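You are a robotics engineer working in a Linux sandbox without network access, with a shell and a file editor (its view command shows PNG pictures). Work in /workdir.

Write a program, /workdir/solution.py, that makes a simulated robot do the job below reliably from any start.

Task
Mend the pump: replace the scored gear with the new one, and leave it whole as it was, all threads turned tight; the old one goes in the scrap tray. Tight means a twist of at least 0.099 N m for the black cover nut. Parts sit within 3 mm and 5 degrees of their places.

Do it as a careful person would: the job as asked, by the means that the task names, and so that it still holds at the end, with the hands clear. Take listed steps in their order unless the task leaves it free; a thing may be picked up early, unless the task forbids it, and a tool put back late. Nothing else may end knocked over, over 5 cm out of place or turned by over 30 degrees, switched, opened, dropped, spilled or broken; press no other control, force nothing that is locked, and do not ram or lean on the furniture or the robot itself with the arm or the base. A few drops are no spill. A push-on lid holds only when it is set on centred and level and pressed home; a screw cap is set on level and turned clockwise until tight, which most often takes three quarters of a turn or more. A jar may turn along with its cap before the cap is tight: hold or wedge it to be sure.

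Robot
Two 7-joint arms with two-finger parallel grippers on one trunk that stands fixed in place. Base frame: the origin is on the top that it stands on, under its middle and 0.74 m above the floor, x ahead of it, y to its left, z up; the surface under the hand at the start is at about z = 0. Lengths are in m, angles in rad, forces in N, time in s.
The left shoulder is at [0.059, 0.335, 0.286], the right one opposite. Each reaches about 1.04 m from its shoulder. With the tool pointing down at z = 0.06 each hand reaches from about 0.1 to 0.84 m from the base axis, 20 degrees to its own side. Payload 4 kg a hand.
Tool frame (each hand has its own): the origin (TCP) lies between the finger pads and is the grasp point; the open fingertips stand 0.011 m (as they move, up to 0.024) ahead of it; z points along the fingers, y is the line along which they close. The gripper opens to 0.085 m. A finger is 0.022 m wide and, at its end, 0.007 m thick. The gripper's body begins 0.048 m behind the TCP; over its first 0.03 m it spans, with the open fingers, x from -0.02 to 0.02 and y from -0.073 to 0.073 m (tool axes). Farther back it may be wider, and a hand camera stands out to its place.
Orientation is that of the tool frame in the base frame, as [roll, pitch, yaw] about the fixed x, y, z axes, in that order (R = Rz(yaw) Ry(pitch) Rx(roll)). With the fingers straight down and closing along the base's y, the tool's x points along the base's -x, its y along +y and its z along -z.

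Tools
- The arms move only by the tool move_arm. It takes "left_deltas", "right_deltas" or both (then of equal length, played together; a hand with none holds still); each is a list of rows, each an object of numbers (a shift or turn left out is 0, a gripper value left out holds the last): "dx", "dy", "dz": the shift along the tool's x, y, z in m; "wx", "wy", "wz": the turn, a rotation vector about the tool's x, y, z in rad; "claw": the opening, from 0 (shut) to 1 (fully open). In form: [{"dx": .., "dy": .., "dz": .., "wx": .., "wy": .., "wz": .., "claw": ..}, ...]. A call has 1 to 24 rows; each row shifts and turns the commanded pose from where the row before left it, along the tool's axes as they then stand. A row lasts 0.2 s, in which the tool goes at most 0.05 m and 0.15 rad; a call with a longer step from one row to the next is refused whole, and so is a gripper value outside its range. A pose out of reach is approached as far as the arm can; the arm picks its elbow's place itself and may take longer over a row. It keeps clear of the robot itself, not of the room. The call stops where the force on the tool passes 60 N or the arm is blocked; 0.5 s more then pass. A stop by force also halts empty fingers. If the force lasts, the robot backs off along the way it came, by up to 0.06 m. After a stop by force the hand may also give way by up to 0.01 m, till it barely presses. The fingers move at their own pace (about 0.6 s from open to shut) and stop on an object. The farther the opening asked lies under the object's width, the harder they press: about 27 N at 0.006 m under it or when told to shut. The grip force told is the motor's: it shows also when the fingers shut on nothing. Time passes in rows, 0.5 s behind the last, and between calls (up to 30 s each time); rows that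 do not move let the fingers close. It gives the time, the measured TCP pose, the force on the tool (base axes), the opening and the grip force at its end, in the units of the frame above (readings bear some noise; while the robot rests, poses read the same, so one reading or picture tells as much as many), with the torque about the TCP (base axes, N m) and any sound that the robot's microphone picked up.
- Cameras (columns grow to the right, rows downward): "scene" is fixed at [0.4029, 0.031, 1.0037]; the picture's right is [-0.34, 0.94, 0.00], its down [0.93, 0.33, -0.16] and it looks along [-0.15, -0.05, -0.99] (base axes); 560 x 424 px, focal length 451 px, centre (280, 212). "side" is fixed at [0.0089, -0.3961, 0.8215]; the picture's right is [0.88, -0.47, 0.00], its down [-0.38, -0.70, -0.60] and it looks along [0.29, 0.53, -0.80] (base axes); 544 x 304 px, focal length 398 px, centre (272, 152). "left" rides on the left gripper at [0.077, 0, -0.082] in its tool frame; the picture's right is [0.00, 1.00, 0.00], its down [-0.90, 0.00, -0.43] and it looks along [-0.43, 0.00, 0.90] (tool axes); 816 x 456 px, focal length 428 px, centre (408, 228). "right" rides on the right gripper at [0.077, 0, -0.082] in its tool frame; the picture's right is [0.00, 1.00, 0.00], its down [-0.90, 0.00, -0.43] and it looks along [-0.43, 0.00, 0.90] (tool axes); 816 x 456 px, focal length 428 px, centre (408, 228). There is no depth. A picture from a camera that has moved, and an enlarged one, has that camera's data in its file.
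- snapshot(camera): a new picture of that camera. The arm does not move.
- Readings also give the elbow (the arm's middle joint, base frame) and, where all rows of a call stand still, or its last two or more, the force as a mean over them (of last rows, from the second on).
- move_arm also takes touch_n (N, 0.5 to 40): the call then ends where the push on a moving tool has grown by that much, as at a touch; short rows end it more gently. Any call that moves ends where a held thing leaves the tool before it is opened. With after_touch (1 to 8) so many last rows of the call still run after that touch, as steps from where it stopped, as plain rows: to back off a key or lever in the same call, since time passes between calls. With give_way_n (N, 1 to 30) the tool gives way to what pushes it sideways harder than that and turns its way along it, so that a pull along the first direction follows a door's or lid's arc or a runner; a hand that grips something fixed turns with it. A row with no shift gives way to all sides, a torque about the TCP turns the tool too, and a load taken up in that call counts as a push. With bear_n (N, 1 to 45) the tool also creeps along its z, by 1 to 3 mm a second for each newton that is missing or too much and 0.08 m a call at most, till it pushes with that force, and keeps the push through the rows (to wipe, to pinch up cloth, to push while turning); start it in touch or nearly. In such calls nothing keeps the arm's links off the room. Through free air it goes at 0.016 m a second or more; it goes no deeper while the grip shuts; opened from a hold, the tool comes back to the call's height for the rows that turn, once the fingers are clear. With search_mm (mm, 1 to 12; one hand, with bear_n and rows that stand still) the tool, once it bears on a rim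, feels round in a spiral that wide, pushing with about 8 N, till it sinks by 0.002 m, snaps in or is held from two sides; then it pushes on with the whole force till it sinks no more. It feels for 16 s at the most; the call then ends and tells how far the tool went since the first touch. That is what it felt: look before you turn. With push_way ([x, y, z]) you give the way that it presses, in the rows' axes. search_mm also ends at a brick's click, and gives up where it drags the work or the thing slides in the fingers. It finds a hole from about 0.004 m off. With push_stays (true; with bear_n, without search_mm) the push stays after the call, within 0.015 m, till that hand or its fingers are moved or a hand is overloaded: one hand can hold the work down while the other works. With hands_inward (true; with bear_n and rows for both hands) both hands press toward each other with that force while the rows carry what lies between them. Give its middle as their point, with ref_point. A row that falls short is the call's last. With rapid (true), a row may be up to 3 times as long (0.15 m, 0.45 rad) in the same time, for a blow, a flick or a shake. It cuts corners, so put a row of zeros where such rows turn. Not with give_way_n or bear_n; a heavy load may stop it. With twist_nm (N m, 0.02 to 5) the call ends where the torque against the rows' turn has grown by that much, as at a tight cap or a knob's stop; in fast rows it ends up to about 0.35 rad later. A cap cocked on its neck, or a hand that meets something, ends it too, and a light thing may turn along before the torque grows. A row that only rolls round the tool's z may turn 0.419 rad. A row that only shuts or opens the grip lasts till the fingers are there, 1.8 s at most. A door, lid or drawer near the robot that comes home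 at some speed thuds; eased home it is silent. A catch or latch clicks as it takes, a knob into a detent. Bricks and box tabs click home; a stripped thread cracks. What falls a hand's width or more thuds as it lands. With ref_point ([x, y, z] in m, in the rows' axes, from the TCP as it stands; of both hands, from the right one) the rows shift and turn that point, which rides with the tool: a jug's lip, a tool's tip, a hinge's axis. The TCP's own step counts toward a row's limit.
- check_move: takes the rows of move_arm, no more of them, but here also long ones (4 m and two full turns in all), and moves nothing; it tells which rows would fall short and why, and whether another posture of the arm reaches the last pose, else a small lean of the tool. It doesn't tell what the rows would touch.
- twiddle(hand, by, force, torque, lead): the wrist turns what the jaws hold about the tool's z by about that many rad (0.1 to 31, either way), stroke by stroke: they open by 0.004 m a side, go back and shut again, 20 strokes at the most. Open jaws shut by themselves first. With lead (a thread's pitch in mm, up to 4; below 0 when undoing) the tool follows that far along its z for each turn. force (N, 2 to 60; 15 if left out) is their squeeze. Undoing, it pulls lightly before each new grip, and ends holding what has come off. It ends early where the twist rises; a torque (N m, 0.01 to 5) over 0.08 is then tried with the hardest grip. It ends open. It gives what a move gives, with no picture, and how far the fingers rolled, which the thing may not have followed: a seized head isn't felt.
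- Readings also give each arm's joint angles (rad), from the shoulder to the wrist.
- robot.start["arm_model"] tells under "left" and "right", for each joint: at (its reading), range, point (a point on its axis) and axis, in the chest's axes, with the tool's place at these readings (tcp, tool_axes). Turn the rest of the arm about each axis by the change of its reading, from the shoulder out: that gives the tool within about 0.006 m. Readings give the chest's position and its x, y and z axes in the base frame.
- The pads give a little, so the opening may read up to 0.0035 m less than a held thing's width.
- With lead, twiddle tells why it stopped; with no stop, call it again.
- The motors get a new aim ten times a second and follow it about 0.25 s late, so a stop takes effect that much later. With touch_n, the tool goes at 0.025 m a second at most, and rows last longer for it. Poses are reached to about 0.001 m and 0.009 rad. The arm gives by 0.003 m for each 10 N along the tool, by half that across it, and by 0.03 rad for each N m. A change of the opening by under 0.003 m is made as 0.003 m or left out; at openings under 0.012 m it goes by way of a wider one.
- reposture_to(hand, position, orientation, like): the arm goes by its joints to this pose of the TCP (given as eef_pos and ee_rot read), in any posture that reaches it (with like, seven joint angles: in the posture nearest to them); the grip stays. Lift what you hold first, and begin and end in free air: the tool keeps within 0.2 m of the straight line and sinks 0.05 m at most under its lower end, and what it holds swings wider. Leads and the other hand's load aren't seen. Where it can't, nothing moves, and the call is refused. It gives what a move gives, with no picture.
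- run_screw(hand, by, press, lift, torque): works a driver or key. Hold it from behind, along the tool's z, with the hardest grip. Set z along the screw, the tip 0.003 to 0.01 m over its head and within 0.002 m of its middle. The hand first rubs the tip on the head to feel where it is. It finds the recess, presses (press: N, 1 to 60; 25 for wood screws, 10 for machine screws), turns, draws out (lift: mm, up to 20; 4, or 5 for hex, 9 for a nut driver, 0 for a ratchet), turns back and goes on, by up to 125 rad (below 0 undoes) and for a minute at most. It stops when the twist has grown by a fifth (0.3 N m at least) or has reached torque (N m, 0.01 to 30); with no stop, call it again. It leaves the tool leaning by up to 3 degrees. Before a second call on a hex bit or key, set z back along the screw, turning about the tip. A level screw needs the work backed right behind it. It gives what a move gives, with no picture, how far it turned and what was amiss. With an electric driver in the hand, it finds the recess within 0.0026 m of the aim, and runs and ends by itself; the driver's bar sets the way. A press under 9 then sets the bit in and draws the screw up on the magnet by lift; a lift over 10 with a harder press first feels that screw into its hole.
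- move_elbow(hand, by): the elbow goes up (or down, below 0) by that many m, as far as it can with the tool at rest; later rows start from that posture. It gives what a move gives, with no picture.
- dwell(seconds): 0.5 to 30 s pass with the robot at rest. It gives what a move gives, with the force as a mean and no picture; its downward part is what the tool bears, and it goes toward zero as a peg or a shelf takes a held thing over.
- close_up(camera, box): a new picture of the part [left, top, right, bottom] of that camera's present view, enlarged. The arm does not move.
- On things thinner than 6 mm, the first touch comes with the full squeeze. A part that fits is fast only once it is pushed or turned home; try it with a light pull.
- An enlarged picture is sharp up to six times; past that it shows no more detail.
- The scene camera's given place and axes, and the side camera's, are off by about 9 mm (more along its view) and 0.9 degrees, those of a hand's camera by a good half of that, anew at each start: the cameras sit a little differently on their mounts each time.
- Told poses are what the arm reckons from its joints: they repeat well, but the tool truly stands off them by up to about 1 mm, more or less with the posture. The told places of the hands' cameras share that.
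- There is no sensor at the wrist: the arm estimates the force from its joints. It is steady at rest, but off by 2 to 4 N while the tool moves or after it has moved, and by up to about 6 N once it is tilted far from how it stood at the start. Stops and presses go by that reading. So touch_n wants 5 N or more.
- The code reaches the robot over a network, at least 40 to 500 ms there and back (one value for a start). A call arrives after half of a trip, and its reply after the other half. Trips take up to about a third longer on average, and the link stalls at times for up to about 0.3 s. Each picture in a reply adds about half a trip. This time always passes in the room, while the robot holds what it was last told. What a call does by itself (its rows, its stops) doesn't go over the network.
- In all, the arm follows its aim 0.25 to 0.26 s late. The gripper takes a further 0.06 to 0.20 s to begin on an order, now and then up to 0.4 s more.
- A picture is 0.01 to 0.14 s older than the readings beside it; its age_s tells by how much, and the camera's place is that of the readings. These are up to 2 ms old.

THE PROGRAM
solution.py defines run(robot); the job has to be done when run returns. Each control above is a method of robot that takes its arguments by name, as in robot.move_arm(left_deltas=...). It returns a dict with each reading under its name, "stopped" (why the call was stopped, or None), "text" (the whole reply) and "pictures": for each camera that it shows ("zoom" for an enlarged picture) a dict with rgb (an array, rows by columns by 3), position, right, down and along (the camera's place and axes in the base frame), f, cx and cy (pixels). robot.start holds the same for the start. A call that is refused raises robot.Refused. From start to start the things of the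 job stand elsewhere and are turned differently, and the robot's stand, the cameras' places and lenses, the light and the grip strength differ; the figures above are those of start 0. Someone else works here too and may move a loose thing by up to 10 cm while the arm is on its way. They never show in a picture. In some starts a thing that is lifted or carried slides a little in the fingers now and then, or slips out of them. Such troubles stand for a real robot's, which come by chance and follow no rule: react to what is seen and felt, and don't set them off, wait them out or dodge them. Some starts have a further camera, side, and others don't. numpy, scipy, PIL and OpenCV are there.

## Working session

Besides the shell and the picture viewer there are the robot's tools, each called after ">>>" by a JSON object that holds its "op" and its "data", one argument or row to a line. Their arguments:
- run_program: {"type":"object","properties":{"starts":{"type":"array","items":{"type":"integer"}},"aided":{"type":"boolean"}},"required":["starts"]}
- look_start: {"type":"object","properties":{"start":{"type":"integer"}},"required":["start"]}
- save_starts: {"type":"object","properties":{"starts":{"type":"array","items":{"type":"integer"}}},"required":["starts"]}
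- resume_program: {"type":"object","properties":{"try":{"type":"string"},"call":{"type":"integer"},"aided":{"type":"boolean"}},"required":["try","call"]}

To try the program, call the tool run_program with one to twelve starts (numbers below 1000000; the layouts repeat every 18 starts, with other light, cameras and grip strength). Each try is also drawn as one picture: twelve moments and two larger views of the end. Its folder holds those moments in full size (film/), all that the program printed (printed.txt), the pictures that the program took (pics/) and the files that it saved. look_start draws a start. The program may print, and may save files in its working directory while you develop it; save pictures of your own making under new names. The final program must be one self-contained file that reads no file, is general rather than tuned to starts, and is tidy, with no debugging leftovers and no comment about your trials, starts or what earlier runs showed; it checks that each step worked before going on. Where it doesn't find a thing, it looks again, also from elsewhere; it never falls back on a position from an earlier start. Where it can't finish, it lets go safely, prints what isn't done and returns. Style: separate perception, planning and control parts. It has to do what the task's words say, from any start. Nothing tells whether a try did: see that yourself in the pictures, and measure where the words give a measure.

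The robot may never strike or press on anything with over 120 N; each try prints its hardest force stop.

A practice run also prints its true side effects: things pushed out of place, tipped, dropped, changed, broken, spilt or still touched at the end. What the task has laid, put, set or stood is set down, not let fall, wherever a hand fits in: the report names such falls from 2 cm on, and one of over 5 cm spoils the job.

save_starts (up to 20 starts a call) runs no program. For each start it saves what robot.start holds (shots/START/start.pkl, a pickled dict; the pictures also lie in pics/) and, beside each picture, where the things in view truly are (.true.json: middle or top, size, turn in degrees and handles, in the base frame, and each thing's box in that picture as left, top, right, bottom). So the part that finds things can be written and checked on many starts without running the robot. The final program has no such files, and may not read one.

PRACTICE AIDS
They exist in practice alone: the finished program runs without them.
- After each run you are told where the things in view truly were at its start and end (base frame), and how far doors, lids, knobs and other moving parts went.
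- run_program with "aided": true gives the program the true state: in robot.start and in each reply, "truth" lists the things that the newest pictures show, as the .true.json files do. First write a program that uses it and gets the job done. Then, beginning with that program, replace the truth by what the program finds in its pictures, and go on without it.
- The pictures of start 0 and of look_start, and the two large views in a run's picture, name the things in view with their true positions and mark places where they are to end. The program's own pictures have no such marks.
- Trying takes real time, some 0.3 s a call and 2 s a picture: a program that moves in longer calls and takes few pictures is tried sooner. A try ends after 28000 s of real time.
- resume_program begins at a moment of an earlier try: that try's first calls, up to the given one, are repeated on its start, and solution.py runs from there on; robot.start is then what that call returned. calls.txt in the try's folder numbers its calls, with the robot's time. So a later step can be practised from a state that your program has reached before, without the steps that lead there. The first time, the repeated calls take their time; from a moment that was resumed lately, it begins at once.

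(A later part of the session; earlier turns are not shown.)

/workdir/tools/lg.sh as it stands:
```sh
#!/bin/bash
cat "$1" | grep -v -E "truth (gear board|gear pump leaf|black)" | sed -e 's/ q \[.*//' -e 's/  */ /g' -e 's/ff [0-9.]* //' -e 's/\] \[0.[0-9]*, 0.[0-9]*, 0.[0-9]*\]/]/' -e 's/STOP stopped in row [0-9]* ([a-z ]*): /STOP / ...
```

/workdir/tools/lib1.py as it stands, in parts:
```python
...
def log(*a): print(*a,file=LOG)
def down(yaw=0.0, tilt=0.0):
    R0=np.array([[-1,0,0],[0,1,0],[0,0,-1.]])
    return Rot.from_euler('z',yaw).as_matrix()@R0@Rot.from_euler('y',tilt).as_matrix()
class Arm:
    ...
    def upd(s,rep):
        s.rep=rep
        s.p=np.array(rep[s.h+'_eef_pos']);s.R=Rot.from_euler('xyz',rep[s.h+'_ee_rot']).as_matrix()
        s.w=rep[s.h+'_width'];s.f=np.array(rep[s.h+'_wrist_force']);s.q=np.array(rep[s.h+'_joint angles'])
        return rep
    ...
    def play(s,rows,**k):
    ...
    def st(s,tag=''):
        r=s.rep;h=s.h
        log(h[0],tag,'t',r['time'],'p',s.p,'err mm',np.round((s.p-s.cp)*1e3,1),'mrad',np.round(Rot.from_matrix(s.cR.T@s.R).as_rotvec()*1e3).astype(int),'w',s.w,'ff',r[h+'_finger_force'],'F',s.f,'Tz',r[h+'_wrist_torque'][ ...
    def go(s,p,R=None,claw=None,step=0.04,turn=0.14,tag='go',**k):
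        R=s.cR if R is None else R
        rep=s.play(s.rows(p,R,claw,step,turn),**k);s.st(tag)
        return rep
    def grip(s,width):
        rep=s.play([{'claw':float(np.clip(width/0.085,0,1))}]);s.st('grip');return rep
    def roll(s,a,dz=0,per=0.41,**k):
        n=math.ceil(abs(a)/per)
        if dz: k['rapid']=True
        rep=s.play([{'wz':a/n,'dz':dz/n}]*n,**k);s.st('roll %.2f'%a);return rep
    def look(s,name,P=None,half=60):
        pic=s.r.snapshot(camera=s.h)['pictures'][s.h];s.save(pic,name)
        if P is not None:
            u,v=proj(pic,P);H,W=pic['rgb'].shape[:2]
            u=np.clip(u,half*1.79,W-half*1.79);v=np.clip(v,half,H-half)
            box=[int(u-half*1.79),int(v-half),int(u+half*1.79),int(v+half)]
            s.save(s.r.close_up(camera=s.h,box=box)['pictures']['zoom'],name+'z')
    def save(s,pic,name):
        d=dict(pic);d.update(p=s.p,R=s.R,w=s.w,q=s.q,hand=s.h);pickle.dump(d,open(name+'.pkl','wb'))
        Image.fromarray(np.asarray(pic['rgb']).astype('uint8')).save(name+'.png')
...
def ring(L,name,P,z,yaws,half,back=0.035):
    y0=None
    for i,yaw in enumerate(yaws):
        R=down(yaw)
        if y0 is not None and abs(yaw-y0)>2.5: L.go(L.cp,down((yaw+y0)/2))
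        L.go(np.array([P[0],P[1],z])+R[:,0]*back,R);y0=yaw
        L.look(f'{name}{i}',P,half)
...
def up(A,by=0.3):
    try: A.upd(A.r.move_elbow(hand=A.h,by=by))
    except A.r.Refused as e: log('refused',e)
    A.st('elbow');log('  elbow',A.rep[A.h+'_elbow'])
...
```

```bash
cd /workdir/runs/011_start3; grep -E "inc|truth|elbow|STOP" log.txt | sed -e 's/  */ /g' -e 's/p \[[^]]*\] //' -e 's/ff [0-9.]* //' -e 's/q \[.* \([-0-9.]*\) *\]/q7 \1/' -e 's/err mm \[[^]]*\]//' -e 's/F \[[^]]*\]//' | paste - - | cut -c1-170; tail -1 calls.txt
```

```text
l inc t 777.9  mrad [ 0 1 -1] w 0.0128  Tz -0.07 q7 	 truth [(0.083, -170.0), (0.051, -90.0), (0.011, -90.0)] []
l inc t 779.5  mrad [ 2 1 -2] w 0.0128  Tz 0.01 q7 -0.73	 truth [(0.083, 170.0), (0.051, -90.0), (0.011, -90.0)] []
l inc t 781.1  mrad [3 0 3] w 0.0128  Tz -0.04 q7 -0.46	 truth [(0.082, 150.0), (0.051, -90.0), (0.011, -90.0)] []
l inc t 782.7  mrad [ 2 -1 0] w 0.0128  Tz 0.07 q7 -0.17	 truth [(0.082, 130.0), (0.051, -90.0), (0.011, -90.0)] []
l inc t 784.4  mrad [ 2 -2 -2] w 0.0128  Tz -0.27 q7 	 truth [(0.082, 110.0), (0.051, -90.0), (0.011, -90.0)] []
l inc t 786.0  mrad [ 4 -4 -2] w 0.0128  Tz 0.0 q7 0.37	 truth [(0.082, 90.0), (0.051, -90.0), (0.011, -90.0)] []
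l inc t 787.7  mrad [ 2 -4 1] w 0.0128  Tz -0.23 q7 0.67	 truth [(0.082, 70.0), (0.051, -90.0), (0.011, -90.0)] []
l inc t 789.3  mrad [ 1 -6 -5] w 0.0128  Tz -0.08 q7 0.93	 truth [(0.082, 50.0), (0.051, -90.0), (0.011, -90.0)] []
l inc t 790.9  mrad [ 0 -5 2] w 0.0128  Tz 0.03 q7 1.21	 truth [(0.082, 30.0), (0.051, -90.0), (0.011, -90.0)] []
l inc t 793.2  mrad [ 0 -6 -5] w 0.0128  Tz -0.21 q7 1.47	 truth [(0.082, 10.0), (0.051, -90.0), (0.011, -90.0)] []
l inc t 794.9  mrad [-2 -5 -3] w 0.0128  Tz -0.04 q7 1.77	 truth [(0.082, -10.0), (0.051, -90.0), (0.011, -90.0)] []
l inc t 796.5  mrad [-2 -3 -4] w 0.0128  Tz -0.18 q7 2.03	 truth [(0.082, -30.0), (0.051, -90.0), (0.011, -90.0)] []
l inc t 807.7  mrad [ -3 3 -11] w 0.0131  Tz 0.08 q7 -1.02	 truth [(0.082, -47.0), (0.051, -90.0), (0.011, -90.0)] []
l inc t 810.1  mrad [ 2 1 -6] w 0.0144  Tz 0.0 q7 -0.72	 truth [(0.082, -52.0), (0.051, -90.0), (0.011, -90.0)] []
l inc t 811.7  mrad [ 5 0 -2] w 0.0147  Tz -0.05 q7 -0.45	 truth [(0.082, -53.0), (0.051, -90.0), (0.011, -90.0)] []
l inc t 813.3  mrad [ 1 -1 7] w 0.0131  Tz -0.26 q7 -0.17	 truth [(0.082, -52.0), (0.051, -90.0), (0.011, -90.0)] []
l inc t 815.0  mrad [ 5 -8 -8] w 0.0144  Tz 0.24 q7 0.09	 truth [(0.082, -53.0), (0.051, -90.0), (0.011, -90.0)] []
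l inc t 816.6  mrad [6 2 0] w 0.0147  Tz -0.37 q7 0.38	 truth [(0.082, -53.0), (0.051, -90.0), (0.011, -90.0)] []
l inc t 818.2  mrad [6 0 2] w 0.0131  Tz -0.28 q7 0.65	 truth [(0.082, -53.0), (0.051, -90.0), (0.011, -90.0)] []
l inc t 819.8  mrad [ 4 -3 -5] w 0.0144  Tz -0.11 q7 0.92	 truth [(0.082, -53.0), (0.051, -90.0), (0.011, -90.0)] []
l inc t 821.5  mrad [0 0 1] w 0.0147  Tz -0.14 q7 1.23	 truth [(0.082, -53.0), (0.051, -90.0), (0.011, -90.0)] []
l inc t 823.3  mrad [-4 -8 2] w 0.0131  Tz -0.27 q7 1.49	 truth [(0.082, -53.0), (0.051, -90.0), (0.011, -90.0)] []
l inc t 825.7  mrad [ 0 -1 -3] w 0.0144  Tz -0.02 q7 1.76	 truth [(0.082, -53.0), (0.051, -90.0), (0.011, -90.0)] []
l inc t 827.3  mrad [ 0 -2 -1] w 0.0147  Tz -0.18 q7 2.03	 truth [(0.082, -53.0), (0.051, -90.0), (0.011, -90.0)] []
491 834.1 s close_up
```

```bash
cd /workdir
cat tools/lib1.py > solution.py; cat >> solution.py <<'E'
def nut(L):
    T=L.r.snapshot(camera='left')['truth']
    log('      truth',[(t['yaw']) for t in T if ('nut' in t['name'] and t['centre'][2]>0.05) or 'pump bo' in t['name']])
def tw(L,**k):
    rep=L.upd(L.r.twiddle(hand='left',**k));L.cp=L.p.copy();L.cR=L.R.copy()
    log('TWIDDLE',k,rep['stopped'],rep['text'].split('chest axes')[1].split('\n')[1:]);L.st('inc');nut(L)
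def run(robot):
    L=Arm(robot,'left');h=math.pi/2
    N=np.array([0.2934,0.0322,0])
    L.go([N[0],N[1],0.1035]);L.grip(0)
    L.roll(math.pi*4/3,per=0.24);L.grip(0.02);L.roll(-math.pi,per=0.24)
    L.grip(0.0115);L.st('inc');nut(L)
    for i in range(8):
        L.play([{'wz':math.pi/36}]+[{}]*1);L.st('inc');nut(L)
    L.grip(0.02);L.roll(-math.radians(22));L.grip(0);L.st('inc');nut(L)
    for i in range(5):
        L.play([{'wz':math.pi/36}]+[{}]*1);L.st('inc');nut(L)
    L.grip(0.02);L.roll(-math.radians(20));L.grip(0);L.roll(-1.0);L.st('inc');nut(L);L.grip(0.02)
    tw(L,by=2.0,lead=1.25,torque=0.05)
    tw(L,by=2.0,lead=1.25,torque=0.1)
    tw(L,by=2.0,lead=1.25,torque=0.2)
    tw(L,by=2.0,lead=1.25,torque=0.5)
E
```

```text
(no output)
```

>>> {"op": "resume_program", "data": {
  "try": "010_start3",
  "call": 431,
  "aided": true
}}

```text
start 3: the program ran to its end; ended at 877 s after 51 calls; force stops 0; side effects: none; picture: runs/012_start3/film.png
truly, at the start (base frame, m): drive gear middle [0.294, -0.039, 0.075], turned -72.0 degrees; new gear middle [0.25, 0.219, 0.037], turned 163.0 degrees; gear cover middle [0.294, -0.015, 0.082], turned -90.0 degrees; black cover nut middle [0.294, 0.033, 0.082], turned -90.0 degrees; black cover nut middle [0.256, -0.061, 0.082], turned -90.0 degrees; black cover nut middle [0.332, -0.061, 0.082], turned -90.0 degrees; scrap tray top [0.325, -0.243, 0.004], turned -89.0 degrees; gear pump leaflet middle [0.599, 0.037, 0.133], turned -90.0 degrees; gear pump body middle [0.294, -0.018, 0.051], turned -90.0 degrees; scrap tray middle [0.325, -0.243, 0.015], turned -89.0 degrees; gear board middle [0.296, 0.175, 0.007], turned -90.0 degrees; oil pump board middle [0.294, -0.018, 0.011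], turned -90.0 degrees; blue work t-shirt middle [0.265, -0.494, 0.039], its own corners (two of the hem, then the upper outer ends) [[0.145, -0.437, 0.002], [0.22, -0.47, 0.002], [0.245, -0.56, 0.001], [0.197, -0.366, 0.001]], the middle of its top edge [0.384, -0.515, 0.002], 14% lying open
truly, at the end (base frame, m): drive gear middle [0.293, -0.04, 0.075], turned -70.0 degrees; gear cover middle [0.293, -0.015, 0.082], turned -90.0 degrees; black cover nut middle [0.293, 0.032, 0.082], turned -52.0 degrees; black cover nut middle [0.433, -0.079, 0.006], turned -150.0 degrees; black cover nut middle [0.433, -0.019, 0.006], turned -150.0 degrees; scored gear middle [0.324, -0.244, 0.027], turned -90.0 degrees; scrap tray top [0.325, -0.243, 0.004], turned -89.0 degrees; gear pump body middle [0.293, -0.019, 0.051], turned -90.0 degrees; oil pump board middle [0.294, -0.019, 0.011], turned -90.0 degrees; gear board middle [0.296, 0.175, 0.007], turned -90.0 degrees; scrap tray middle [0.325, -0.243, 0.015], turned -89.0 degrees; gear pump leaflet middle [0.599, 0.037, 0.133], turned -90.0 degrees; blue work t-shirt middle [0.265, -0.494, 0.039], its own corners (two of the hem, then the upper outer ends) [[0.145, -0.437, 0.002], [0.22, -0.47, 0.002], [0.245, -0.56, 0.001], [0.197, -0.366, 0.001]], the middle of its top edge [0.384, -0.515, 0.002], 14% lying open
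```

```bash
cd /workdir/runs/012_start3; grep -E "TWID" log.txt;  grep -E "inc|truth|elbow|STOP" log.txt | sed -e 's/  */ /g' -e 's/p \[[^]]*\] //' -e 's/q \[.*//' -e 's/err mm \[[^]]*\]//' -e 's/F \[[^]]*\]//' -e 's/mrad \[[^]]*\] //' | paste - - | cut -c1-170; tail -1 calls.txt
```

```text
TWIDDLE {'by': 2.0, 'lead': 1.25, 'torque': 0.05} the twist at the wrist rose to the torque asked for ['fingers rolled: 0.541', 'strokes: 2', 'stopped: the twist at the wrist rose to the torque asked for']
TWIDDLE {'by': 2.0, 'lead': 1.25, 'torque': 0.1} the twist at the wrist rose to the torque asked for ['fingers rolled: 0.035', 'strokes: 2', 'stopped: the twist at the wrist rose to the torque asked for']
TWIDDLE {'by': 2.0, 'lead': 1.25, 'torque': 0.2} the twist at the wrist rose to the torque asked for ['fingers rolled: 1.047', 'strokes: 2', 'stopped: the twist at the wrist rose to the torque asked for']
TWIDDLE {'by': 2.0, 'lead': 1.25, 'torque': 0.5} None ['fingers rolled: 2.007', 'strokes: 3']
l inc t 789.3  w 0.0128 ff 15.1  Tz -0.15 	 truth [-30.0, -90.0, -90.0]
l inc t 790.7  w 0.0131 ff 17.6  Tz -0.26 	 truth [-34.0, -90.0, -90.0]
l inc t 792.1  w 0.0136 ff 19.1  Tz -0.14 	 truth [-36.0, -90.0, -90.0]
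l inc t 793.5  w 0.0141 ff 20.8  Tz -0.07 	 truth [-36.0, -90.0, -90.0]
l inc t 795.0  w 0.0144 ff 21.8  Tz -0.05 	 truth [-37.0, -90.0, -90.0]
l inc t 797.0  w 0.0147 ff 18.0  Tz -0.17 	 truth [-37.0, -90.0, -90.0]
l inc t 799.1  w 0.0147 ff 19.0  Tz -0.2 	 truth [-37.0, -90.0, -90.0]
l inc t 800.6  w 0.0147 ff 19.7  Tz -0.1 	 truth [-37.0, -90.0, -90.0]
l inc t 802.0  w 0.0147 ff 19.6  Tz -0.2 	 truth [-37.0, -90.0, -90.0]
l inc t 806.4  w 0.0141 ff 44.7  Tz -0.22 	 truth [-37.0, -90.0, -90.0]
l inc t 807.8  w 0.0141 ff 45.1  Tz 0.04 	 truth [-42.0, -90.0, -90.0]
l inc t 809.2  w 0.0141 ff 44.6  Tz -0.09 	 truth [-47.0, -90.0, -90.0]
l inc t 810.6  w 0.0144 ff 44.6  Tz 0.24 	 truth [-47.0, -90.0, -90.0]
l inc t 812.1  w 0.0147 ff 44.4  Tz 0.13 	 truth [-47.0, -90.0, -90.0]
l inc t 813.5  w 0.0147 ff 44.7  Tz 0.0 	 truth [-48.0, -90.0, -90.0]
l inc t 818.4  w 0.0128 ff 45.3  Tz -0.16 	 truth [4.0, -90.0, -90.0]
l inc t 832.1  w 0.0208 ff 0.0  Tz -0.29 	 truth [-28.0, -90.0, -90.0]
l inc t 843.8  w 0.0227 ff 0.1  Tz -0.13 	 truth [-31.0, -90.0, -90.0]
l inc t 859.4  w 0.0232 ff 0.1  Tz -0.2 	 truth [-42.0, -90.0, -90.0]
l inc t 876.8  w 0.0203 ff 0.2  Tz -0.31 	 truth [-52.0, -90.0, -90.0]
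482 877.1 s snapshot
```

```bash
cd /workdir
cat >> tools/lib1.py <<'E'
def box(A,name,b):
    A.save(A.r.close_up(camera=A.h,box=b)['pictures']['zoom'],name)
def sync(A,g=0.5):
    A.cp=A.cp+g*(A.p-A.cp);A.cR=A.cR@Rot.from_rotvec(0.3*Rot.from_matrix(A.cR.T@A.R).as_rotvec()).as_matrix()
E
cat tools/lib1.py > solution.py; cat >> solution.py <<'E'
STATE={}
def tr(A,tag):
    T=A.r.snapshot(camera=A.h)['truth']
    if not any(t['name']=='new gear' for t in T): T=T+A.r.snapshot(camera='scene')['truth']
    for t in T:
        if 'centre' in t and t['name'] in('new gear','scrap tray','gear board','oil pump board'): STATE[t['name']]=t
    g=STATE['new gear']
    log('TR',tag,A.rep['time'],'rel mm',np.round((np.array(g['centre'])-A.p)*1e3),g['centre'],'yaw',g['yaw'],'tilt',g['tilt'],'w',A.w,A.rep[A.h+'_finger_force'],'|',[STATE[k]['centre'][:2] for k in ('scrap tray','gear board') if k in STATE],[l for l in A.rep['text'].split('\n') if l.startswith(('sound','stopped'))])
    return g
def calib(A,C,sg):
    n=A.h[0]
    A.go([0.33,0.0+0.02*sg,0.36],down(0,0.445));up(A);A.look(n+'survey')
    A.go([0.30,C[1],0.25],down(0.5*sg),claw=0.04);up(A)
    A.look(n+'f40');box(A,n+'f40z',[204,228,612,456])
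    A.grip(0.085)
    ring(A,n+'whole',C+[0,0,0.08],0.16,[0.5*sg,2.0*sg,3.5*sg],135,0.02)
    box(A,n+'f85a',[60,256,418,456]);box(A,n+'f85b',[398,256,756,456])
    A.go(C+[0,0.051,0.125],down(2*math.pi/3*sg),claw=0.02);A.look(n+'nut',C+[0,0.051,0.09],80)
    A.go(C+[0,0.051,0.2])
def run(robot):
    L=Arm(robot,'left');Rr=Arm(robot,'right');h=math.pi/2
    T=robot.snapshot(camera='scene')['truth']
    C=np.array([t for t in T if t['name']=='gear pump body'][0]['centre']);C[2]=0
    for t in T:
        if 'centre' in t: STATE[t['name']]=t
    Rr.go([Rr.p[0],Rr.p[1],0.42]);Rr.go([0.42,-0.40,0.45]);L.upd(Rr.rep)
    L.go([L.p[0],L.p[1],0.38])
    calib(L,C,1)
    L.go([0.42,0.40,0.45],down(h));up(L);Rr.upd(L.rep)
    calib(Rr,C,-1)
    A=Rr;A.go(C+[0,0.1,0.22],down(-h),claw=0.03);up(A)
    spots=[C+[0.05,0.19,0.014],C+[0.14,0,0],C+[0.06,0.17,0.014],C+[0.14,0.03,0]]
    for k,S in enumerate(spots):
        g=tr(A,'before')
        for j in range(3):
            if g['tilt']>5: log('TIPPED');A.look('tipped');return
            G=np.array(g['centre']);A.go([G[0],G[1],0.19],claw=0.03);A.go(G+[0,0,0.075]);sync(A)
            g=tr(A,'over')
            if np.linalg.norm(np.array(g['centre'])-G)<0.002: break
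            log('MOVED')
        if k<2: A.look(f'gear{k}',G,100)
        A.go(G+[0,0,0.029],step=0.01,touch_n=8);tr(A,'down');A.grip(0);tr(A,'gripped')
        A.go([G[0],G[1],0.19],step=0.02);tr(A,'lifted')
        if k<2: A.look(f'gearheld{k}',A.p-[0,0,0.03],100)
        A.go([S[0],S[1],0.19],step=0.03);g=tr(A,'carried')
        if A.w<0.005: log('LOST');A.look('lost');A.grip(0.03);continue
        A.go(S+[0,0,0.07],step=0.02);tr(A,'low')
        A.go(S+[0,0,0.045],step=0.002,touch_n=5);tr(A,'set');A.grip(0.03);A.go([S[0],S[1],0.19])
    tr(A,'end')
E
```

```text
(no output)
```

>>> {"op": "run_program", "data": {
  "starts": [0,1,2,4,5,6,7,8,9,10,11,15],
  "aided": true
}}

```text
start 0: the program ran to its end; ended at 151 s after 135 calls; force stops 0; side effects: none; picture: runs/013_start0/film.png
truly, at the start (base frame, m): drive gear middle [0.294, 0.031, 0.075], turned -72.0 degrees; new gear middle [0.22, 0.214, 0.037], turned 87.0 degrees; gear cover middle [0.294, 0.056, 0.082], turned -90.0 degrees; black cover nut middle [0.294, 0.103, 0.082], turned -90.0 degrees; black cover nut middle [0.256, 0.009, 0.082], turned -90.0 degrees; black cover nut middle [0.332, 0.009, 0.082], turned -90.0 degrees; scrap tray top [0.339, -0.168, 0.004], turned -79.0 degrees; gear pump leaflet middle [0.599, 0.107, 0.133], turned -90.0 degrees; gear board middle [0.296, 0.245, 0.007], turned -90.0 degrees; gear pump body middle [0.294, 0.052, 0.051], turned -90.0 degrees; scrap tray middle [0.339, -0.168, 0.015], turned -79.0 degrees; oil pump board middle [0.294, 0.052, 0.011], turned -90.0 degrees; blue work t-shirt middle [0.264, -0.423, 0.039], its own corners (two of the hem, then the upper outer ends) [[0.145, -0.367, 0.002], [0.22, -0.399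, 0.002], [0.245, -0.489, 0.001], [0.197, -0.295, 0.001]], the middle of its top edge [0.384, -0.445, 0.002], 14% lying open; folded work t-shirt middle [0.516, 0.504, 0.029], turned -89.0 degrees; folded work t-shirt middle [0.508, 0.503, 0.009], turned -91.0 degrees
truly, at the end (base frame, m): drive gear middle [0.294, 0.031, 0.075], turned -72.0 degrees; new gear middle [0.434, 0.082, 0.023], turned 89.0 degrees; gear cover middle [0.294, 0.056, 0.082], turned -90.0 degrees; black cover nut middle [0.294, 0.103, 0.082], turned -90.0 degrees; black cover nut middle [0.256, 0.009, 0.082], turned -90.0 degrees; black cover nut middle [0.332, 0.009, 0.082], turned -90.0 degrees; scrap tray top [0.339, -0.168, 0.004], turned -79.0 degrees; gear pump leaflet middle [0.599, 0.107, 0.133], turned -90.0 degrees; gear pump body middle [0.294, 0.052, 0.051], turned -90.0 degrees; oil pump board middle [0.294, 0.052, 0.011], turned -90.0 degrees; gear board middle [0.296, 0.245, 0.007], turned -90.0 degrees; scrap tray middle [0.339, -0.168, 0.015], turned -79.0 degrees; folded work t-shirt middle [0.516, 0.504, 0.029], turned -89.0 degrees

start 1: the program ran to its end; ended at 157 s after 135 calls; force stops 0; side effects: none; picture: runs/013_start1/film.png
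truly, at the start (base frame, m): drive gear middle [0.294, 0.031, 0.075], turned -72.0 degrees; new gear middle [0.195, 0.256, 0.037], turned 80.0 degrees; gear cover middle [0.294, 0.056, 0.082], turned -90.0 degrees; black cover nut middle [0.294, 0.103, 0.082], turned -90.0 degrees; black cover nut middle [0.256, 0.009, 0.082], turned -90.0 degrees; black cover nut middle [0.332, 0.009, 0.082], turned -90.0 degrees; scrap tray top [0.343, -0.149, 0.004], turned -87.0 degrees; gear pump leaflet middle [0.599, 0.108, 0.133], turned -90.0 degrees; gear pump body middle [0.294, 0.052, 0.051], turned -90.0 degrees; gear board middle [0.296, 0.245, 0.007], turned -90.0 degrees; oil pump board middle [0.294, 0.052, 0.011], turned -90.0 degrees; scrap tray middle [0.343, -0.149, 0.015], turned -87.0 degrees
truly, at the end (base frame, m): drive gear middle [0.294, 0.031, 0.075], turned -72.0 degrees; new gear middle [0.433, 0.082, 0.023], turned 85.0 degrees; gear cover middle [0.294, 0.056, 0.082], turned -90.0 degrees; black cover nut middle [0.294, 0.103, 0.082], turned -90.0 degrees; black cover nut middle [0.256, 0.009, 0.082], turned -90.0 degrees; black cover nut middle [0.332, 0.009, 0.082], turned -90.0 degrees; scrap tray top [0.343, -0.149, 0.004], turned -87.0 degrees; gear pump leaflet middle [0.599, 0.108, 0.133], turned -90.0 degrees; gear pump body middle [0.294, 0.052, 0.051], turned -90.0 degrees; oil pump board middle [0.294, 0.052, 0.011], turned -90.0 degrees; gear board middle [0.296, 0.245, 0.007], turned -90.0 degrees; scrap tray middle [0.343, -0.149, 0.015], turned -87.0 degrees; folded work t-shirt middle [0.516, 0.505, 0.029], turned -89.0 degrees

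start 2: the program ran to its end; ended at 133 s after 135 calls; force stops 0; side effects: none; picture: runs/013_start2/film.png
truly, at the start (base frame, m): drive gear middle [0.294, 0.031, 0.075], turned -72.0 degrees; new gear middle [0.266, 0.265, 0.037], turned -171.0 degrees; gear cover middle [0.294, 0.056, 0.082], turned -90.0 degrees; black cover nut middle [0.294, 0.103, 0.082], turned -90.0 degrees; black cover nut middle [0.256, 0.009, 0.082], turned -90.0 degrees; black cover nut middle [0.332, 0.009, 0.082], turned -90.0 degrees; scrap tray top [0.351, -0.16, 0.004], turned -106.0 degrees; gear pump leaflet middle [0.6, 0.111, 0.133], turned -89.0 degrees; scrap tray middle [0.351, -0.16, 0.015], turned -106.0 degrees; crane pump handle middle [0.822, -0.14, 0.374], turned to -0.0 degrees (shut 0.0, open 40.0); gear pump body middle [0.294, 0.052, 0.051], turned -90.0 degrees; gear board middle [0.296, 0.245, 0.007], turned -90.0 degrees; oil pump board middle [0.294, 0.052, 0.011], turned -90.0 degrees; blue work t-shirt middle [0.265, -0.423, 0.039], its own corners (two of the hem, then the upper outer ends) [[0.145, -0.367, 0.002], [0.22, -0.399, 0.002], [0.245, -0.489, 0.001], [0.197, -0.295, 0.001]], the middle of its top edge [0.384, -0.445, 0.002], 14% lying open
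truly, at the end (base frame, m): drive gear middle [0.294, 0.031, 0.075], turned -72.0 degrees; new gear middle [0.434, 0.081, 0.023], turned -176.0 degrees; gear cover middle [0.294, 0.056, 0.082], turned -90.0 degrees; black cover nut middle [0.294, 0.103, 0.082], turned -90.0 degrees; black cover nut middle [0.256, 0.009, 0.082], turned -90.0 degrees; black cover nut middle [0.332, 0.009, 0.082], turned -90.0 degrees; scrap tray top [0.351, -0.16, 0.004], turned -106.0 degrees; gear pump leaflet middle [0.6, 0.111, 0.133], turned -89.0 degrees; gear pump body middle [0.294, 0.052, 0.051], turned -90.0 degrees; oil pump board middle [0.294, 0.052, 0.011], turned -90.0 degrees; gear board middle [0.296, 0.245, 0.007], turned -90.0 degrees; scrap tray middle [0.351, -0.16, 0.015], turned -106.0 degrees; folded work t-shirt middle [0.516, 0.505, 0.029], turned -89.0 degrees
truly, parts that move: crane pump handle turns from 0 (shut) to 40 (open) degrees: -0 at the start, -0 to -0 on the way, -0 at the end

start 4: the program ran to its end; ended at 98 s after 119 calls; force stops 0; side effects: none; picture: runs/013_start4/film.png
truly, at the start (base frame, m): drive gear middle [0.294, -0.039, 0.075], turned -72.0 degrees; new gear middle [0.2, 0.168, 0.037], turned 67.0 degrees; gear cover middle [0.294, -0.015, 0.082], turned -90.0 degrees; black cover nut middle [0.294, 0.033, 0.082], turned -90.0 degrees; black cover nut middle [0.256, -0.061, 0.082], turned -90.0 degrees; black cover nut middle [0.332, -0.061, 0.082], turned -90.0 degrees; scrap tray top [0.296, -0.247, 0.004], turned -116.0 degrees; scrap tray middle [0.296, -0.247, 0.015], turned -116.0 degrees; blue work t-shirt middle [0.264, -0.494, 0.039], its own corners (two of the hem, then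 the upper outer ends) [[0.145, -0.437, 0.002], [0.22, -0.47, 0.002], [0.245, -0.56, 0.001], [0.197, -0.366, 0.001]], the middle of its top edge [0.384, -0.516, 0.002], 14% lying open; gear pump body middle [0.294, -0.018, 0.051], turned -90.0 degrees; gear pump leaflet middle [0.599, 0.037, 0.133], turned -90.0 degrees; gear board middle [0.296, 0.175, 0.007], turned -90.0 degrees; oil pump board middle [0.294, -0.018, 0.011], turned -90.0 degrees; crane pump handle middle [0.822, -0.211, 0.374], turned to -0.0 degrees (shut 0.0, open 40.0)
truly, at the end (base frame, m): drive gear middle [0.294, -0.039, 0.075], turned -72.0 degrees; new gear middle [0.2, 0.168, 0.037], turned 67.0 degrees; gear cover middle [0.294, -0.015, 0.082], turned -90.0 degrees; black cover nut middle [0.294, 0.033, 0.082], turned -90.0 degrees; black cover nut middle [0.256, -0.061, 0.082], turned -90.0 degrees; black cover nut middle [0.332, -0.061, 0.082], turned -90.0 degrees; scrap tray top [0.296, -0.247, 0.004], turned -116.0 degrees; crane pump handle middle [0.822, -0.211, 0.374], turned to -0.0 degrees (shut 0.0, open 40.0); gear pump leaflet middle [0.599, 0.037, 0.133], turned -90.0 degrees; folded work t-shirt middle [0.516, 0.434, 0.029], turned -89.0 degrees; folded work t-shirt middle [0.508, 0.432, 0.009], turned -91.0 degrees
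truly, parts that move: crane pump handle turns from 0 (shut) to 40 (open) degrees: -0 at the start, -0 to -0 on the way, -0 at the end

start 5: the program ran to its end; ended at 112 s after 119 calls; force stops 0; side effects: none; picture: runs/013_start5/film.png
truly, at the start (base frame, m): drive gear middle [0.223, -0.11, 0.075], turned -72.0 degrees; new gear middle [0.147, 0.151, 0.037], turned 88.0 degrees; gear cover middle [0.223, -0.085, 0.082], turned -90.0 degrees; black cover nut middle [0.223, -0.038, 0.082], turned -90.0 degrees; black cover nut middle [0.185, -0.132, 0.082], turned -90.0 degrees; black cover nut middle [0.261, -0.132, 0.082], turned -90.0 degrees; scrap tray top [0.265, -0.312, 0.004], turned -118.0 degrees; gear pump leaflet middle [0.528, -0.034, 0.133], turned -90.0 degrees; blue work t-shirt middle [0.194, -0.564, 0.039], its own corners (two of the hem, then the upper outer ends) [[0.075, -0.508, 0.002], [0.15, -0.541, 0.002], [0.175, -0.63, 0.001], [0.126, -0.436, 0.001]], the middle of its top edge [0.313, -0.586, 0.002], 14% lying open; scrap tray middle [0.265, -0.312, 0.015], turned -118.0 degrees; gear pump body middle [0.223, -0.089, 0.051], turned -90.0 degrees; oil pump board middle [0.223, -0.089, 0.011], turned -90.0 degrees; crane pump handle middle [0.751, -0.281, 0.374], turned to -0.0 degrees (shut 0.0, open 40.0); gear board middle [0.226, 0.104, 0.007], turned -90.0 degrees
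truly, at the end (base frame, m): drive gear middle [0.223, -0.11, 0.075], turned -72.0 degrees; new gear middle [0.147, 0.151, 0.037], turned 88.0 degrees; gear cover middle [0.223, -0.085, 0.082], turned -90.0 degrees; black cover nut middle [0.223, -0.038, 0.082], turned -90.0 degrees; black cover nut middle [0.185, -0.132, 0.082], turned -90.0 degrees; black cover nut middle [0.261, -0.132, 0.082], turned -90.0 degrees; scrap tray top [0.265, -0.312, 0.004], turned -118.0 degrees; gear pump body middle [0.223, -0.089, 0.051], turned -90.0 degrees; oil pump board middle [0.223, -0.089, 0.011], turned -90.0 degrees; gear pump leaflet middle [0.528, -0.034, 0.133], turned -90.0 degrees; scrap tray middle [0.265, -0.312, 0.015], turned -118.0 degrees; gear board middle [0.226, 0.104, 0.007], turned -90.0 degrees; folded work t-shirt middle [0.445, 0.363, 0.029], turned -89.0 degrees; folded work t-shirt middle [0.438, 0.361, 0.009], turned -91.0 degrees
truly, parts that move: crane pump handle turns from 0 (shut) to 40 (open) degrees: -0 at the start, -0 to -0 on the way, -0 at the end; crane release valve turns from 0 (shut) to 90 (open) degrees: 0 at the start, 0 to 0 on the way, 0 at the end

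start 6: the program ran to its end; ended at 115 s after 119 calls; force stops 0; side effects: none; picture: runs/013_start6/film.png
truly, at the start (base frame, m): drive gear middle [0.294, -0.039, 0.075], turned -72.0 degrees; new gear middle [0.242, 0.163, 0.037], turned 38.0 degrees; gear cover middle [0.294, -0.015, 0.082], turned -90.0 degrees; black cover nut middle [0.294, 0.033, 0.082], turned -90.0 degrees; black cover nut middle [0.256, -0.061, 0.082], turned -90.0 degrees; black cover nut middle [0.332, -0.061, 0.082], turned -90.0 degrees; scrap tray top [0.277, -0.211, 0.004], turned -84.0 degrees; blue work t-shirt middle [0.264, -0.494, 0.039], its own corners (two of the hem, then the upper outer ends) [[0.145, -0.437, 0.002], [0.22, -0.47, 0.002], [0.245, -0.56, 0.001], [0.197, -0.366, 0.001]], the middle of its top edge [0.384, -0.516, 0.002], 14% lying open; gear pump body middle [0.294, -0.018, 0.051], turned -90.0 degrees; gear pump leaflet middle [0.599, 0.037, 0.133], turned -90.0 degrees; scrap tray middle [0.277, -0.211, 0.015], turned -84.0 degrees; gear board middle [0.296, 0.175, 0.007], turned -90.0 degrees; oil pump board middle [0.294, -0.018, 0.011], turned -90.0 degrees
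truly, at the end (base frame, m): drive gear middle [0.294, -0.039, 0.075], turned -72.0 degrees; new gear middle [0.242, 0.163, 0.037], turned 38.0 degrees; gear cover middle [0.294, -0.015, 0.082], turned -90.0 degrees; black cover nut middle [0.294, 0.033, 0.082], turned -90.0 degrees; black cover nut middle [0.256, -0.061, 0.082], turned -90.0 degrees; black cover nut middle [0.332, -0.061, 0.082], turned -90.0 degrees; scrap tray top [0.277, -0.211, 0.004], turned -84.0 degrees; gear pump leaflet middle [0.599, 0.037, 0.133], turned -90.0 degrees; folded work t-shirt middle [0.516, 0.434, 0.029], turned -89.0 degrees; gear pump body middle [0.294, -0.018, 0.051], turned -90.0 degrees; folded work t-shirt middle [0.508, 0.432, 0.009], turned -91.0 degrees

start 7: the program ran to its end; ended at 141 s after 119 calls; force stops 0; side effects: none; picture: runs/013_start7/film.png
truly, at the start (base frame, m): drive gear middle [0.223, -0.11, 0.075], turned -72.0 degrees; new gear middle [0.147, 0.12, 0.037], turned 152.0 degrees; gear cover middle [0.223, -0.085, 0.082], turned -90.0 degrees; black cover nut middle [0.223, -0.038, 0.082], turned -90.0 degrees; black cover nut middle [0.185, -0.132, 0.082], turned -90.0 degrees; black cover nut middle [0.261, -0.132, 0.082], turned -90.0 degrees; scrap tray top [0.245, -0.275, 0.004], turned -87.0 degrees; gear pump leaflet middle [0.528, -0.034, 0.133], turned -90.0 degrees; crane pump handle middle [0.751, -0.281, 0.374], turned to -0.0 degrees (shut 0.0, open 40.0); crane release valve middle [0.826, -0.206, 0.18], turned to 0.0 degrees (shut 0.0, open 90.0); blue work t-shirt middle [0.194, -0.564, 0.039], its own corners (two of the hem, then the upper outer ends) [[0.075, -0.508, 0.002], [0.15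, -0.541, 0.002], [0.175, -0.63, 0.001], [0.126, -0.436, 0.001]], the middle of its top edge [0.313, -0.586, 0.002], 14% lying open; gear pump body middle [0.223, -0.089, 0.051], turned -90.0 degrees; oil pump board middle [0.223, -0.089, 0.011], turned -90.0 degrees; scrap tray middle [0.245, -0.275, 0.015], turned -87.0 degrees
truly, at the end (base frame, m): drive gear middle [0.223, -0.11, 0.075], turned -72.0 degrees; new gear middle [0.147, 0.12, 0.037], turned 152.0 degrees; gear cover middle [0.223, -0.085, 0.082], turned -90.0 degrees; black cover nut middle [0.223, -0.038, 0.082], turned -90.0 degrees; black cover nut middle [0.185, -0.132, 0.082], turned -90.0 degrees; black cover nut middle [0.261, -0.132, 0.082], turned -90.0 degrees; scrap tray top [0.245, -0.275, 0.004], turned -87.0 degrees; gear pump body middle [0.223, -0.089, 0.051], turned -90.0 degrees; gear pump leaflet middle [0.528, -0.034, 0.133], turned -90.0 degrees; oil pump board middle [0.223, -0.089, 0.011], turned -90.0 degrees; scrap tray middle [0.245, -0.275, 0.015], turned -87.0 degrees; gear board middle [0.226, 0.104, 0.007], turned -90.0 degrees; folded work t-shirt middle [0.445, 0.363, 0.029], turned -89.0 degrees; folded work t-shirt middle [0.438, 0.361, 0.009], turned -91.0 degrees
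truly, parts that move: crane pump handle turns from 0 (shut) to 40 (open) degrees: -0 at the start, -0 to -0 on the way, -0 at the end; crane release valve turns from 0 (shut) to 90 (open) degrees: 0 at the start, 0 to 0 on the way, 0 at the end

start 8: the program ran to its end; ended at 173 s after 135 calls; force stops 0; side effects: none; picture: runs/013_start8/film.png
truly, at the start (base frame, m): drive gear middle [0.294, 0.031, 0.075], turned -72.0 degrees; new gear middle [0.238, 0.276, 0.037], turned -78.0 degrees; gear cover middle [0.294, 0.056, 0.082], turned -90.0 degrees; black cover nut middle [0.294, 0.103, 0.082], turned -90.0 degrees; black cover nut middle [0.256, 0.009, 0.082], turned -90.0 degrees; black cover nut middle [0.332, 0.009, 0.082], turned -90.0 degrees; scrap tray top [0.305, -0.183, 0.004], turned -53.0 degrees; gear pump leaflet middle [0.599, 0.108, 0.133], turned -90.0 degrees; scrap tray middle [0.305, -0.183, 0.015], turned -53.0 degrees; gear pump body middle [0.294, 0.052, 0.051], turned -90.0 degrees; gear board middle [0.296, 0.245, 0.007], turned -90.0 degrees; oil pump board middle [0.294, 0.052, 0.011], turned -90.0 degrees; crane pump handle middle [0.822, -0.14, 0.374], turned to -0.0 degrees (shut 0.0, open 40.0); blue work t-shirt middle [0.265, -0.423, 0.039], its own corners (two of the hem, then the upper outer ends) [[0.145, -0.367, 0.002], [0.22, -0.399, 0.002], [0.245, -0.489, 0.001], [0.197, -0.295, 0.001]], the middle of its top edge [0.384, -0.445, 0.002], 14% lying open
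truly, at the end (base frame, m): drive gear middle [0.294, 0.031, 0.075], turned -72.0 degrees; new gear middle [0.434, 0.083, 0.023], turned -77.0 degrees; gear cover middle [0.294, 0.056, 0.082], turned -90.0 degrees; black cover nut middle [0.294, 0.103, 0.082], turned -90.0 degrees; black cover nut middle [0.256, 0.009, 0.082], turned -90.0 degrees; black cover nut middle [0.332, 0.009, 0.082], turned -90.0 degrees; scrap tray top [0.305, -0.183, 0.004], turned -53.0 degrees; gear pump leaflet middle [0.599, 0.108, 0.133], turned -90.0 degrees; gear pump body middle [0.294, 0.052, 0.051], turned -90.0 degrees; oil pump board middle [0.294, 0.052, 0.011], turned -90.0 degrees; gear board middle [0.296, 0.245, 0.007], turned -90.0 degrees; scrap tray middle [0.305, -0.183, 0.015], turned -53.0 degrees; folded work t-shirt middle [0.516, 0.505, 0.029], turned -89.0 degrees
truly, parts that move: crane pump handle turns from 0 (shut) to 40 (open) degrees: -0 at the start, -0 to -0 on the way, -0 at the end

start 9: the program ran to its end; ended at 128 s after 135 calls; force stops 0; side effects: none; picture: runs/013_start9/film.png
truly, at the start (base frame, m): drive gear middle [0.294, 0.031, 0.075], turned -72.0 degrees; new gear middle [0.201, 0.216, 0.037], turned -170.0 degrees; gear cover middle [0.294, 0.056, 0.082], turned -90.0 degrees; black cover nut middle [0.294, 0.103, 0.082], turned -90.0 degrees; black cover nut middle [0.256, 0.009, 0.082], turned -90.0 degrees; black cover nut middle [0.332, 0.009, 0.082], turned -90.0 degrees; scrap tray top [0.31, -0.158, 0.004], turned -83.0 degrees; gear pump leaflet middle [0.601, 0.11, 0.133], turned -89.0 degrees; gear board middle [0.29, 0.243, 0.007], turned -87.0 degrees; gear pump body middle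 [0.294, 0.052, 0.051], turned -90.0 degrees; scrap tray middle [0.31, -0.158, 0.015], turned -83.0 degrees; oil pump board middle [0.294, 0.052, 0.011], turned -90.0 degrees; blue work t-shirt middle [0.265, -0.423, 0.039], its own corners (two of the hem, then the upper outer ends) [[0.145, -0.367, 0.002], [0.22, -0.399, 0.002], [0.245, -0.489, 0.001], [0.197, -0.295, 0.001]], the middle of its top edge [0.384, -0.445, 0.002], 14% lying open
truly, at the end (base frame, m): drive gear middle [0.294, 0.031, 0.075], turned -72.0 degrees; new gear middle [0.434, 0.083, 0.023], turned -170.0 degrees; gear cover middle [0.294, 0.056, 0.082], turned -90.0 degrees; black cover nut middle [0.294, 0.103, 0.082], turned -90.0 degrees; black cover nut middle [0.256, 0.009, 0.082], turned -90.0 degrees; black cover nut middle [0.332, 0.009, 0.082], turned -90.0 degrees; scrap tray top [0.31, -0.158, 0.004], turned -83.0 degrees; gear pump leaflet middle [0.601, 0.11, 0.133], turned -89.0 degrees; gear pump body middle [0.294, 0.052, 0.051], turned -90.0 degrees; oil pump board middle [0.294, 0.052, 0.011], turned -90.0 degrees; gear board middle [0.29, 0.243, 0.007], turned -87.0 degrees; scrap tray middle [0.31, -0.158, 0.015], turned -83.0 degrees; folded work t-shirt middle [0.516, 0.505, 0.029], turned -89.0 degrees

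start 10: the program ran to its end; ended at 129 s after 119 calls; force stops 0; side effects: none; picture: runs/013_start10/film.png
truly, at the start (base frame, m): drive gear middle [0.294, -0.039, 0.075], turned -72.0 degrees; new gear middle [0.239, 0.145, 0.037], turned -49.0 degrees; gear cover middle [0.294, -0.015, 0.082], turned -90.0 degrees; black cover nut middle [0.294, 0.033, 0.082], turned -90.0 degrees; black cover nut middle [0.256, -0.061, 0.082], turned -90.0 degrees; black cover nut middle [0.332, -0.061, 0.082], turned -90.0 degrees; scrap tray top [0.315, -0.231, 0.004], turned -82.0 degrees; gear pump leaflet middle [0.599, 0.037, 0.133], turned -90.0 degrees; gear pump body middle [0.294, -0.018, 0.051], turned -90.0 degrees; oil pump board middle [0.294, -0.018, 0.011], turned -90.0 degrees; gear board middle [0.289, 0.172, 0.007], turned -85.0 degrees; blue work t-shirt middle [0.265, -0.494, 0.039], its own corners (two of the hem, then the upper outer ends) [[0.145, -0.437, 0.002], [0.22, -0.47, 0.002], [0.245, -0.56, 0.001], [0.197, -0.366, 0.001]], the middle of its top edge [0.384, -0.515, 0.002], 14% lying open; scrap tray middle [0.315, -0.231, 0.015], turned -82.0 degrees; crane pump handle middle [0.822, -0.21, 0.374], turned to -0.0 degrees (shut 0.0, open 40.0); folded work t-shirt middle [0.516, 0.434, 0.029], turned -89.0 degrees
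truly, at the end (base frame, m): drive gear middle [0.294, -0.039, 0.075], turned -72.0 degrees; new gear middle [0.239, 0.145, 0.037], turned -49.0 degrees; gear cover middle [0.294, -0.015, 0.082], turned -90.0 degrees; black cover nut middle [0.294, 0.033, 0.082], turned -90.0 degrees; black cover nut middle [0.256, -0.061, 0.082], turned -90.0 degrees; black cover nut middle [0.332, -0.061, 0.082], turned -90.0 degrees; scrap tray top [0.315, -0.231, 0.004], turned -82.0 degrees; crane pump handle middle [0.822, -0.21, 0.374], turned to -0.0 degrees (shut 0.0, open 40.0); gear pump leaflet middle [0.599, 0.037, 0.133], turned -90.0 degrees; scrap tray middle [0.315, -0.231, 0.015], turned -82.0 degrees; folded work t-shirt middle [0.516, 0.434, 0.029], turned -89.0 degrees; gear pump body middle [0.294, -0.018, 0.051], turned -90.0 degrees; folded work t-shirt middle [0.508, 0.432, 0.009], turned -91.0 degrees
truly, parts that move: crane pump handle turns from 0 (shut) to 40 (open) degrees: -0 at the start, -0 to -0 on the way, -0 at the end

start 11: the program ran to its end; ended at 126 s after 119 calls; force stops 0; side effects: none; picture: runs/013_start11/film.png
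truly, at the start (base frame, m): drive gear middle [0.223, -0.11, 0.075], turned -72.0 degrees; new gear middle [0.153, 0.145, 0.037], turned 159.0 degrees; gear cover middle [0.223, -0.085, 0.082], turned -90.0 degrees; black cover nut middle [0.223, -0.038, 0.082], turned -90.0 degrees; black cover nut middle [0.185, -0.132, 0.082], turned -90.0 degrees; black cover nut middle [0.261, -0.132, 0.082], turned -90.0 degrees; scrap tray top [0.279, -0.312, 0.004], turned -56.0 degrees; gear pump leaflet middle [0.528, -0.034, 0.133], turned -90.0 degrees; blue work t-shirt middle [0.194, -0.564, 0.039], its own corners (two of the hem, then the upper outer ends) [[0.075, -0.508, 0.002], [0.15, -0.541, 0.002], [0.175, -0.63, 0.001], [0.126, -0.436, 0.001]], the middle of its top edge [0.313, -0.586, 0.002], 14% lying open; crane pump handle middle [0.751, -0.281, 0.374], turned to -0.0 degrees (shut 0.0, open 40.0); scrap tray middle [0.279, -0.312, 0.015], turned -56.0 degrees; gear pump body middle [0.223, -0.089, 0.051], turned -90.0 degrees
truly, at the end (base frame, m): drive gear middle [0.223, -0.11, 0.075], turned -72.0 degrees; new gear middle [0.153, 0.145, 0.037], turned 159.0 degrees; gear cover middle [0.223, -0.085, 0.082], turned -90.0 degrees; black cover nut middle [0.223, -0.038, 0.082], turned -90.0 degrees; black cover nut middle [0.185, -0.132, 0.082], turned -90.0 degrees; black cover nut middle [0.261, -0.132, 0.082], turned -90.0 degrees; scrap tray top [0.279, -0.312, 0.004], turned -56.0 degrees; gear pump body middle [0.223, -0.089, 0.051], turned -90.0 degrees; oil pump board middle [0.223, -0.089, 0.011], turned -90.0 degrees; scrap tray middle [0.279, -0.312, 0.015], turned -56.0 degrees; gear pump leaflet middle [0.528, -0.034, 0.133],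 turned -90.0 degrees; gear board middle [0.226, 0.104, 0.007], turned -90.0 degrees; folded work t-shirt middle [0.445, 0.363, 0.029], turned -89.0 degrees; folded work t-shirt middle [0.438, 0.361, 0.009], turned -91.0 degrees
truly, parts that move: crane pump handle turns from 0 (shut) to 40 (open) degrees: -0 at the start, -0 to -0 on the way, -0 at the end; crane release valve turns from 0 (shut) to 90 (open) degrees: 0 at the start, 0 to 0 on the way, 0 at the end

start 15: the program ran to its end; ended at 111 s after 119 calls; force stops 0; side effects: none; picture: runs/013_start15/film.png
truly, at the start (base frame, m): drive gear middle [0.223, -0.11, 0.075], turned -72.0 degrees; new gear middle [0.127, 0.112, 0.037], turned -21.0 degrees; gear cover middle [0.223, -0.085, 0.082], turned -90.0 degrees; black cover nut middle [0.223, -0.038, 0.082], turned -90.0 degrees; black cover nut middle [0.185, -0.132, 0.082], turned -90.0 degrees; black cover nut middle [0.261, -0.132, 0.082], turned -90.0 degrees; scrap tray top [0.248, -0.276, 0.004], turned -82.0 degrees; gear pump leaflet middle [0.528, -0.034, 0.133], turned -90.0 degrees; crane pump handle middle [0.751, -0.281, 0.374], turned to -0.0 degrees (shut 0.0, open 40.0); crane release valve middle [0.826, -0.206, 0.18], turned to 0.0 degrees (shut 0.0, open 90.0); blue work t-shirt middle [0.194, -0.564, 0.039], its own corners (two of the hem, then the upper outer ends) [[0.074, -0.508, 0.002], [0.149, -0.541, 0.002], [0.174, -0.63, 0.001], [0.126, -0.436, 0.001]], the middle of its top edge [0.313, -0.586, 0.002], 14% lying open; gear pump body middle [0.223, -0.089, 0.051], turned -90.0 degrees; oil pump board middle [0.223, -0.089, 0.011], turned -90.0 degrees; gear board middle [0.226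, 0.104, 0.007], turned -90.0 degrees
truly, at the end (base frame, m): drive gear middle [0.223, -0.11, 0.075], turned -72.0 degrees; new gear middle [0.127, 0.112, 0.037], turned -21.0 degrees; gear cover middle [0.223, -0.085, 0.082], turned -90.0 degrees; black cover nut middle [0.223, -0.038, 0.082], turned -90.0 degrees; black cover nut middle [0.185, -0.132, 0.082], turned -90.0 degrees; black cover nut middle [0.261, -0.132, 0.082], turned -90.0 degrees; scrap tray top [0.248, -0.276, 0.004], turned -82.0 degrees; gear pump body middle [0.223, -0.089, 0.051], turned -90.0 degrees; gear pump leaflet middle [0.528, -0.034, 0.133], turned -90.0 degrees; oil pump board middle [0.223, -0.089, 0.011], turned -90.0 degrees; scrap tray middle [0.248, -0.276, 0.015], turned -82.0 degrees; gear board middle [0.226, 0.104, 0.007], turned -90.0 degrees; folded work t-shirt middle [0.445, 0.363, 0.029], turned -89.0 degrees; folded work t-shirt middle [0.438, 0.361, 0.009], turned -91.0 degrees
truly, parts that move: crane pump handle turns from 0 (shut) to 40 (open) degrees: -0 at the start, -0 to -0 on the way, -0 at the end; crane release valve turns from 0 (shut) to 90 (open) degrees: 0 at the start, 0 to 0 on the way, 0 at the end
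```

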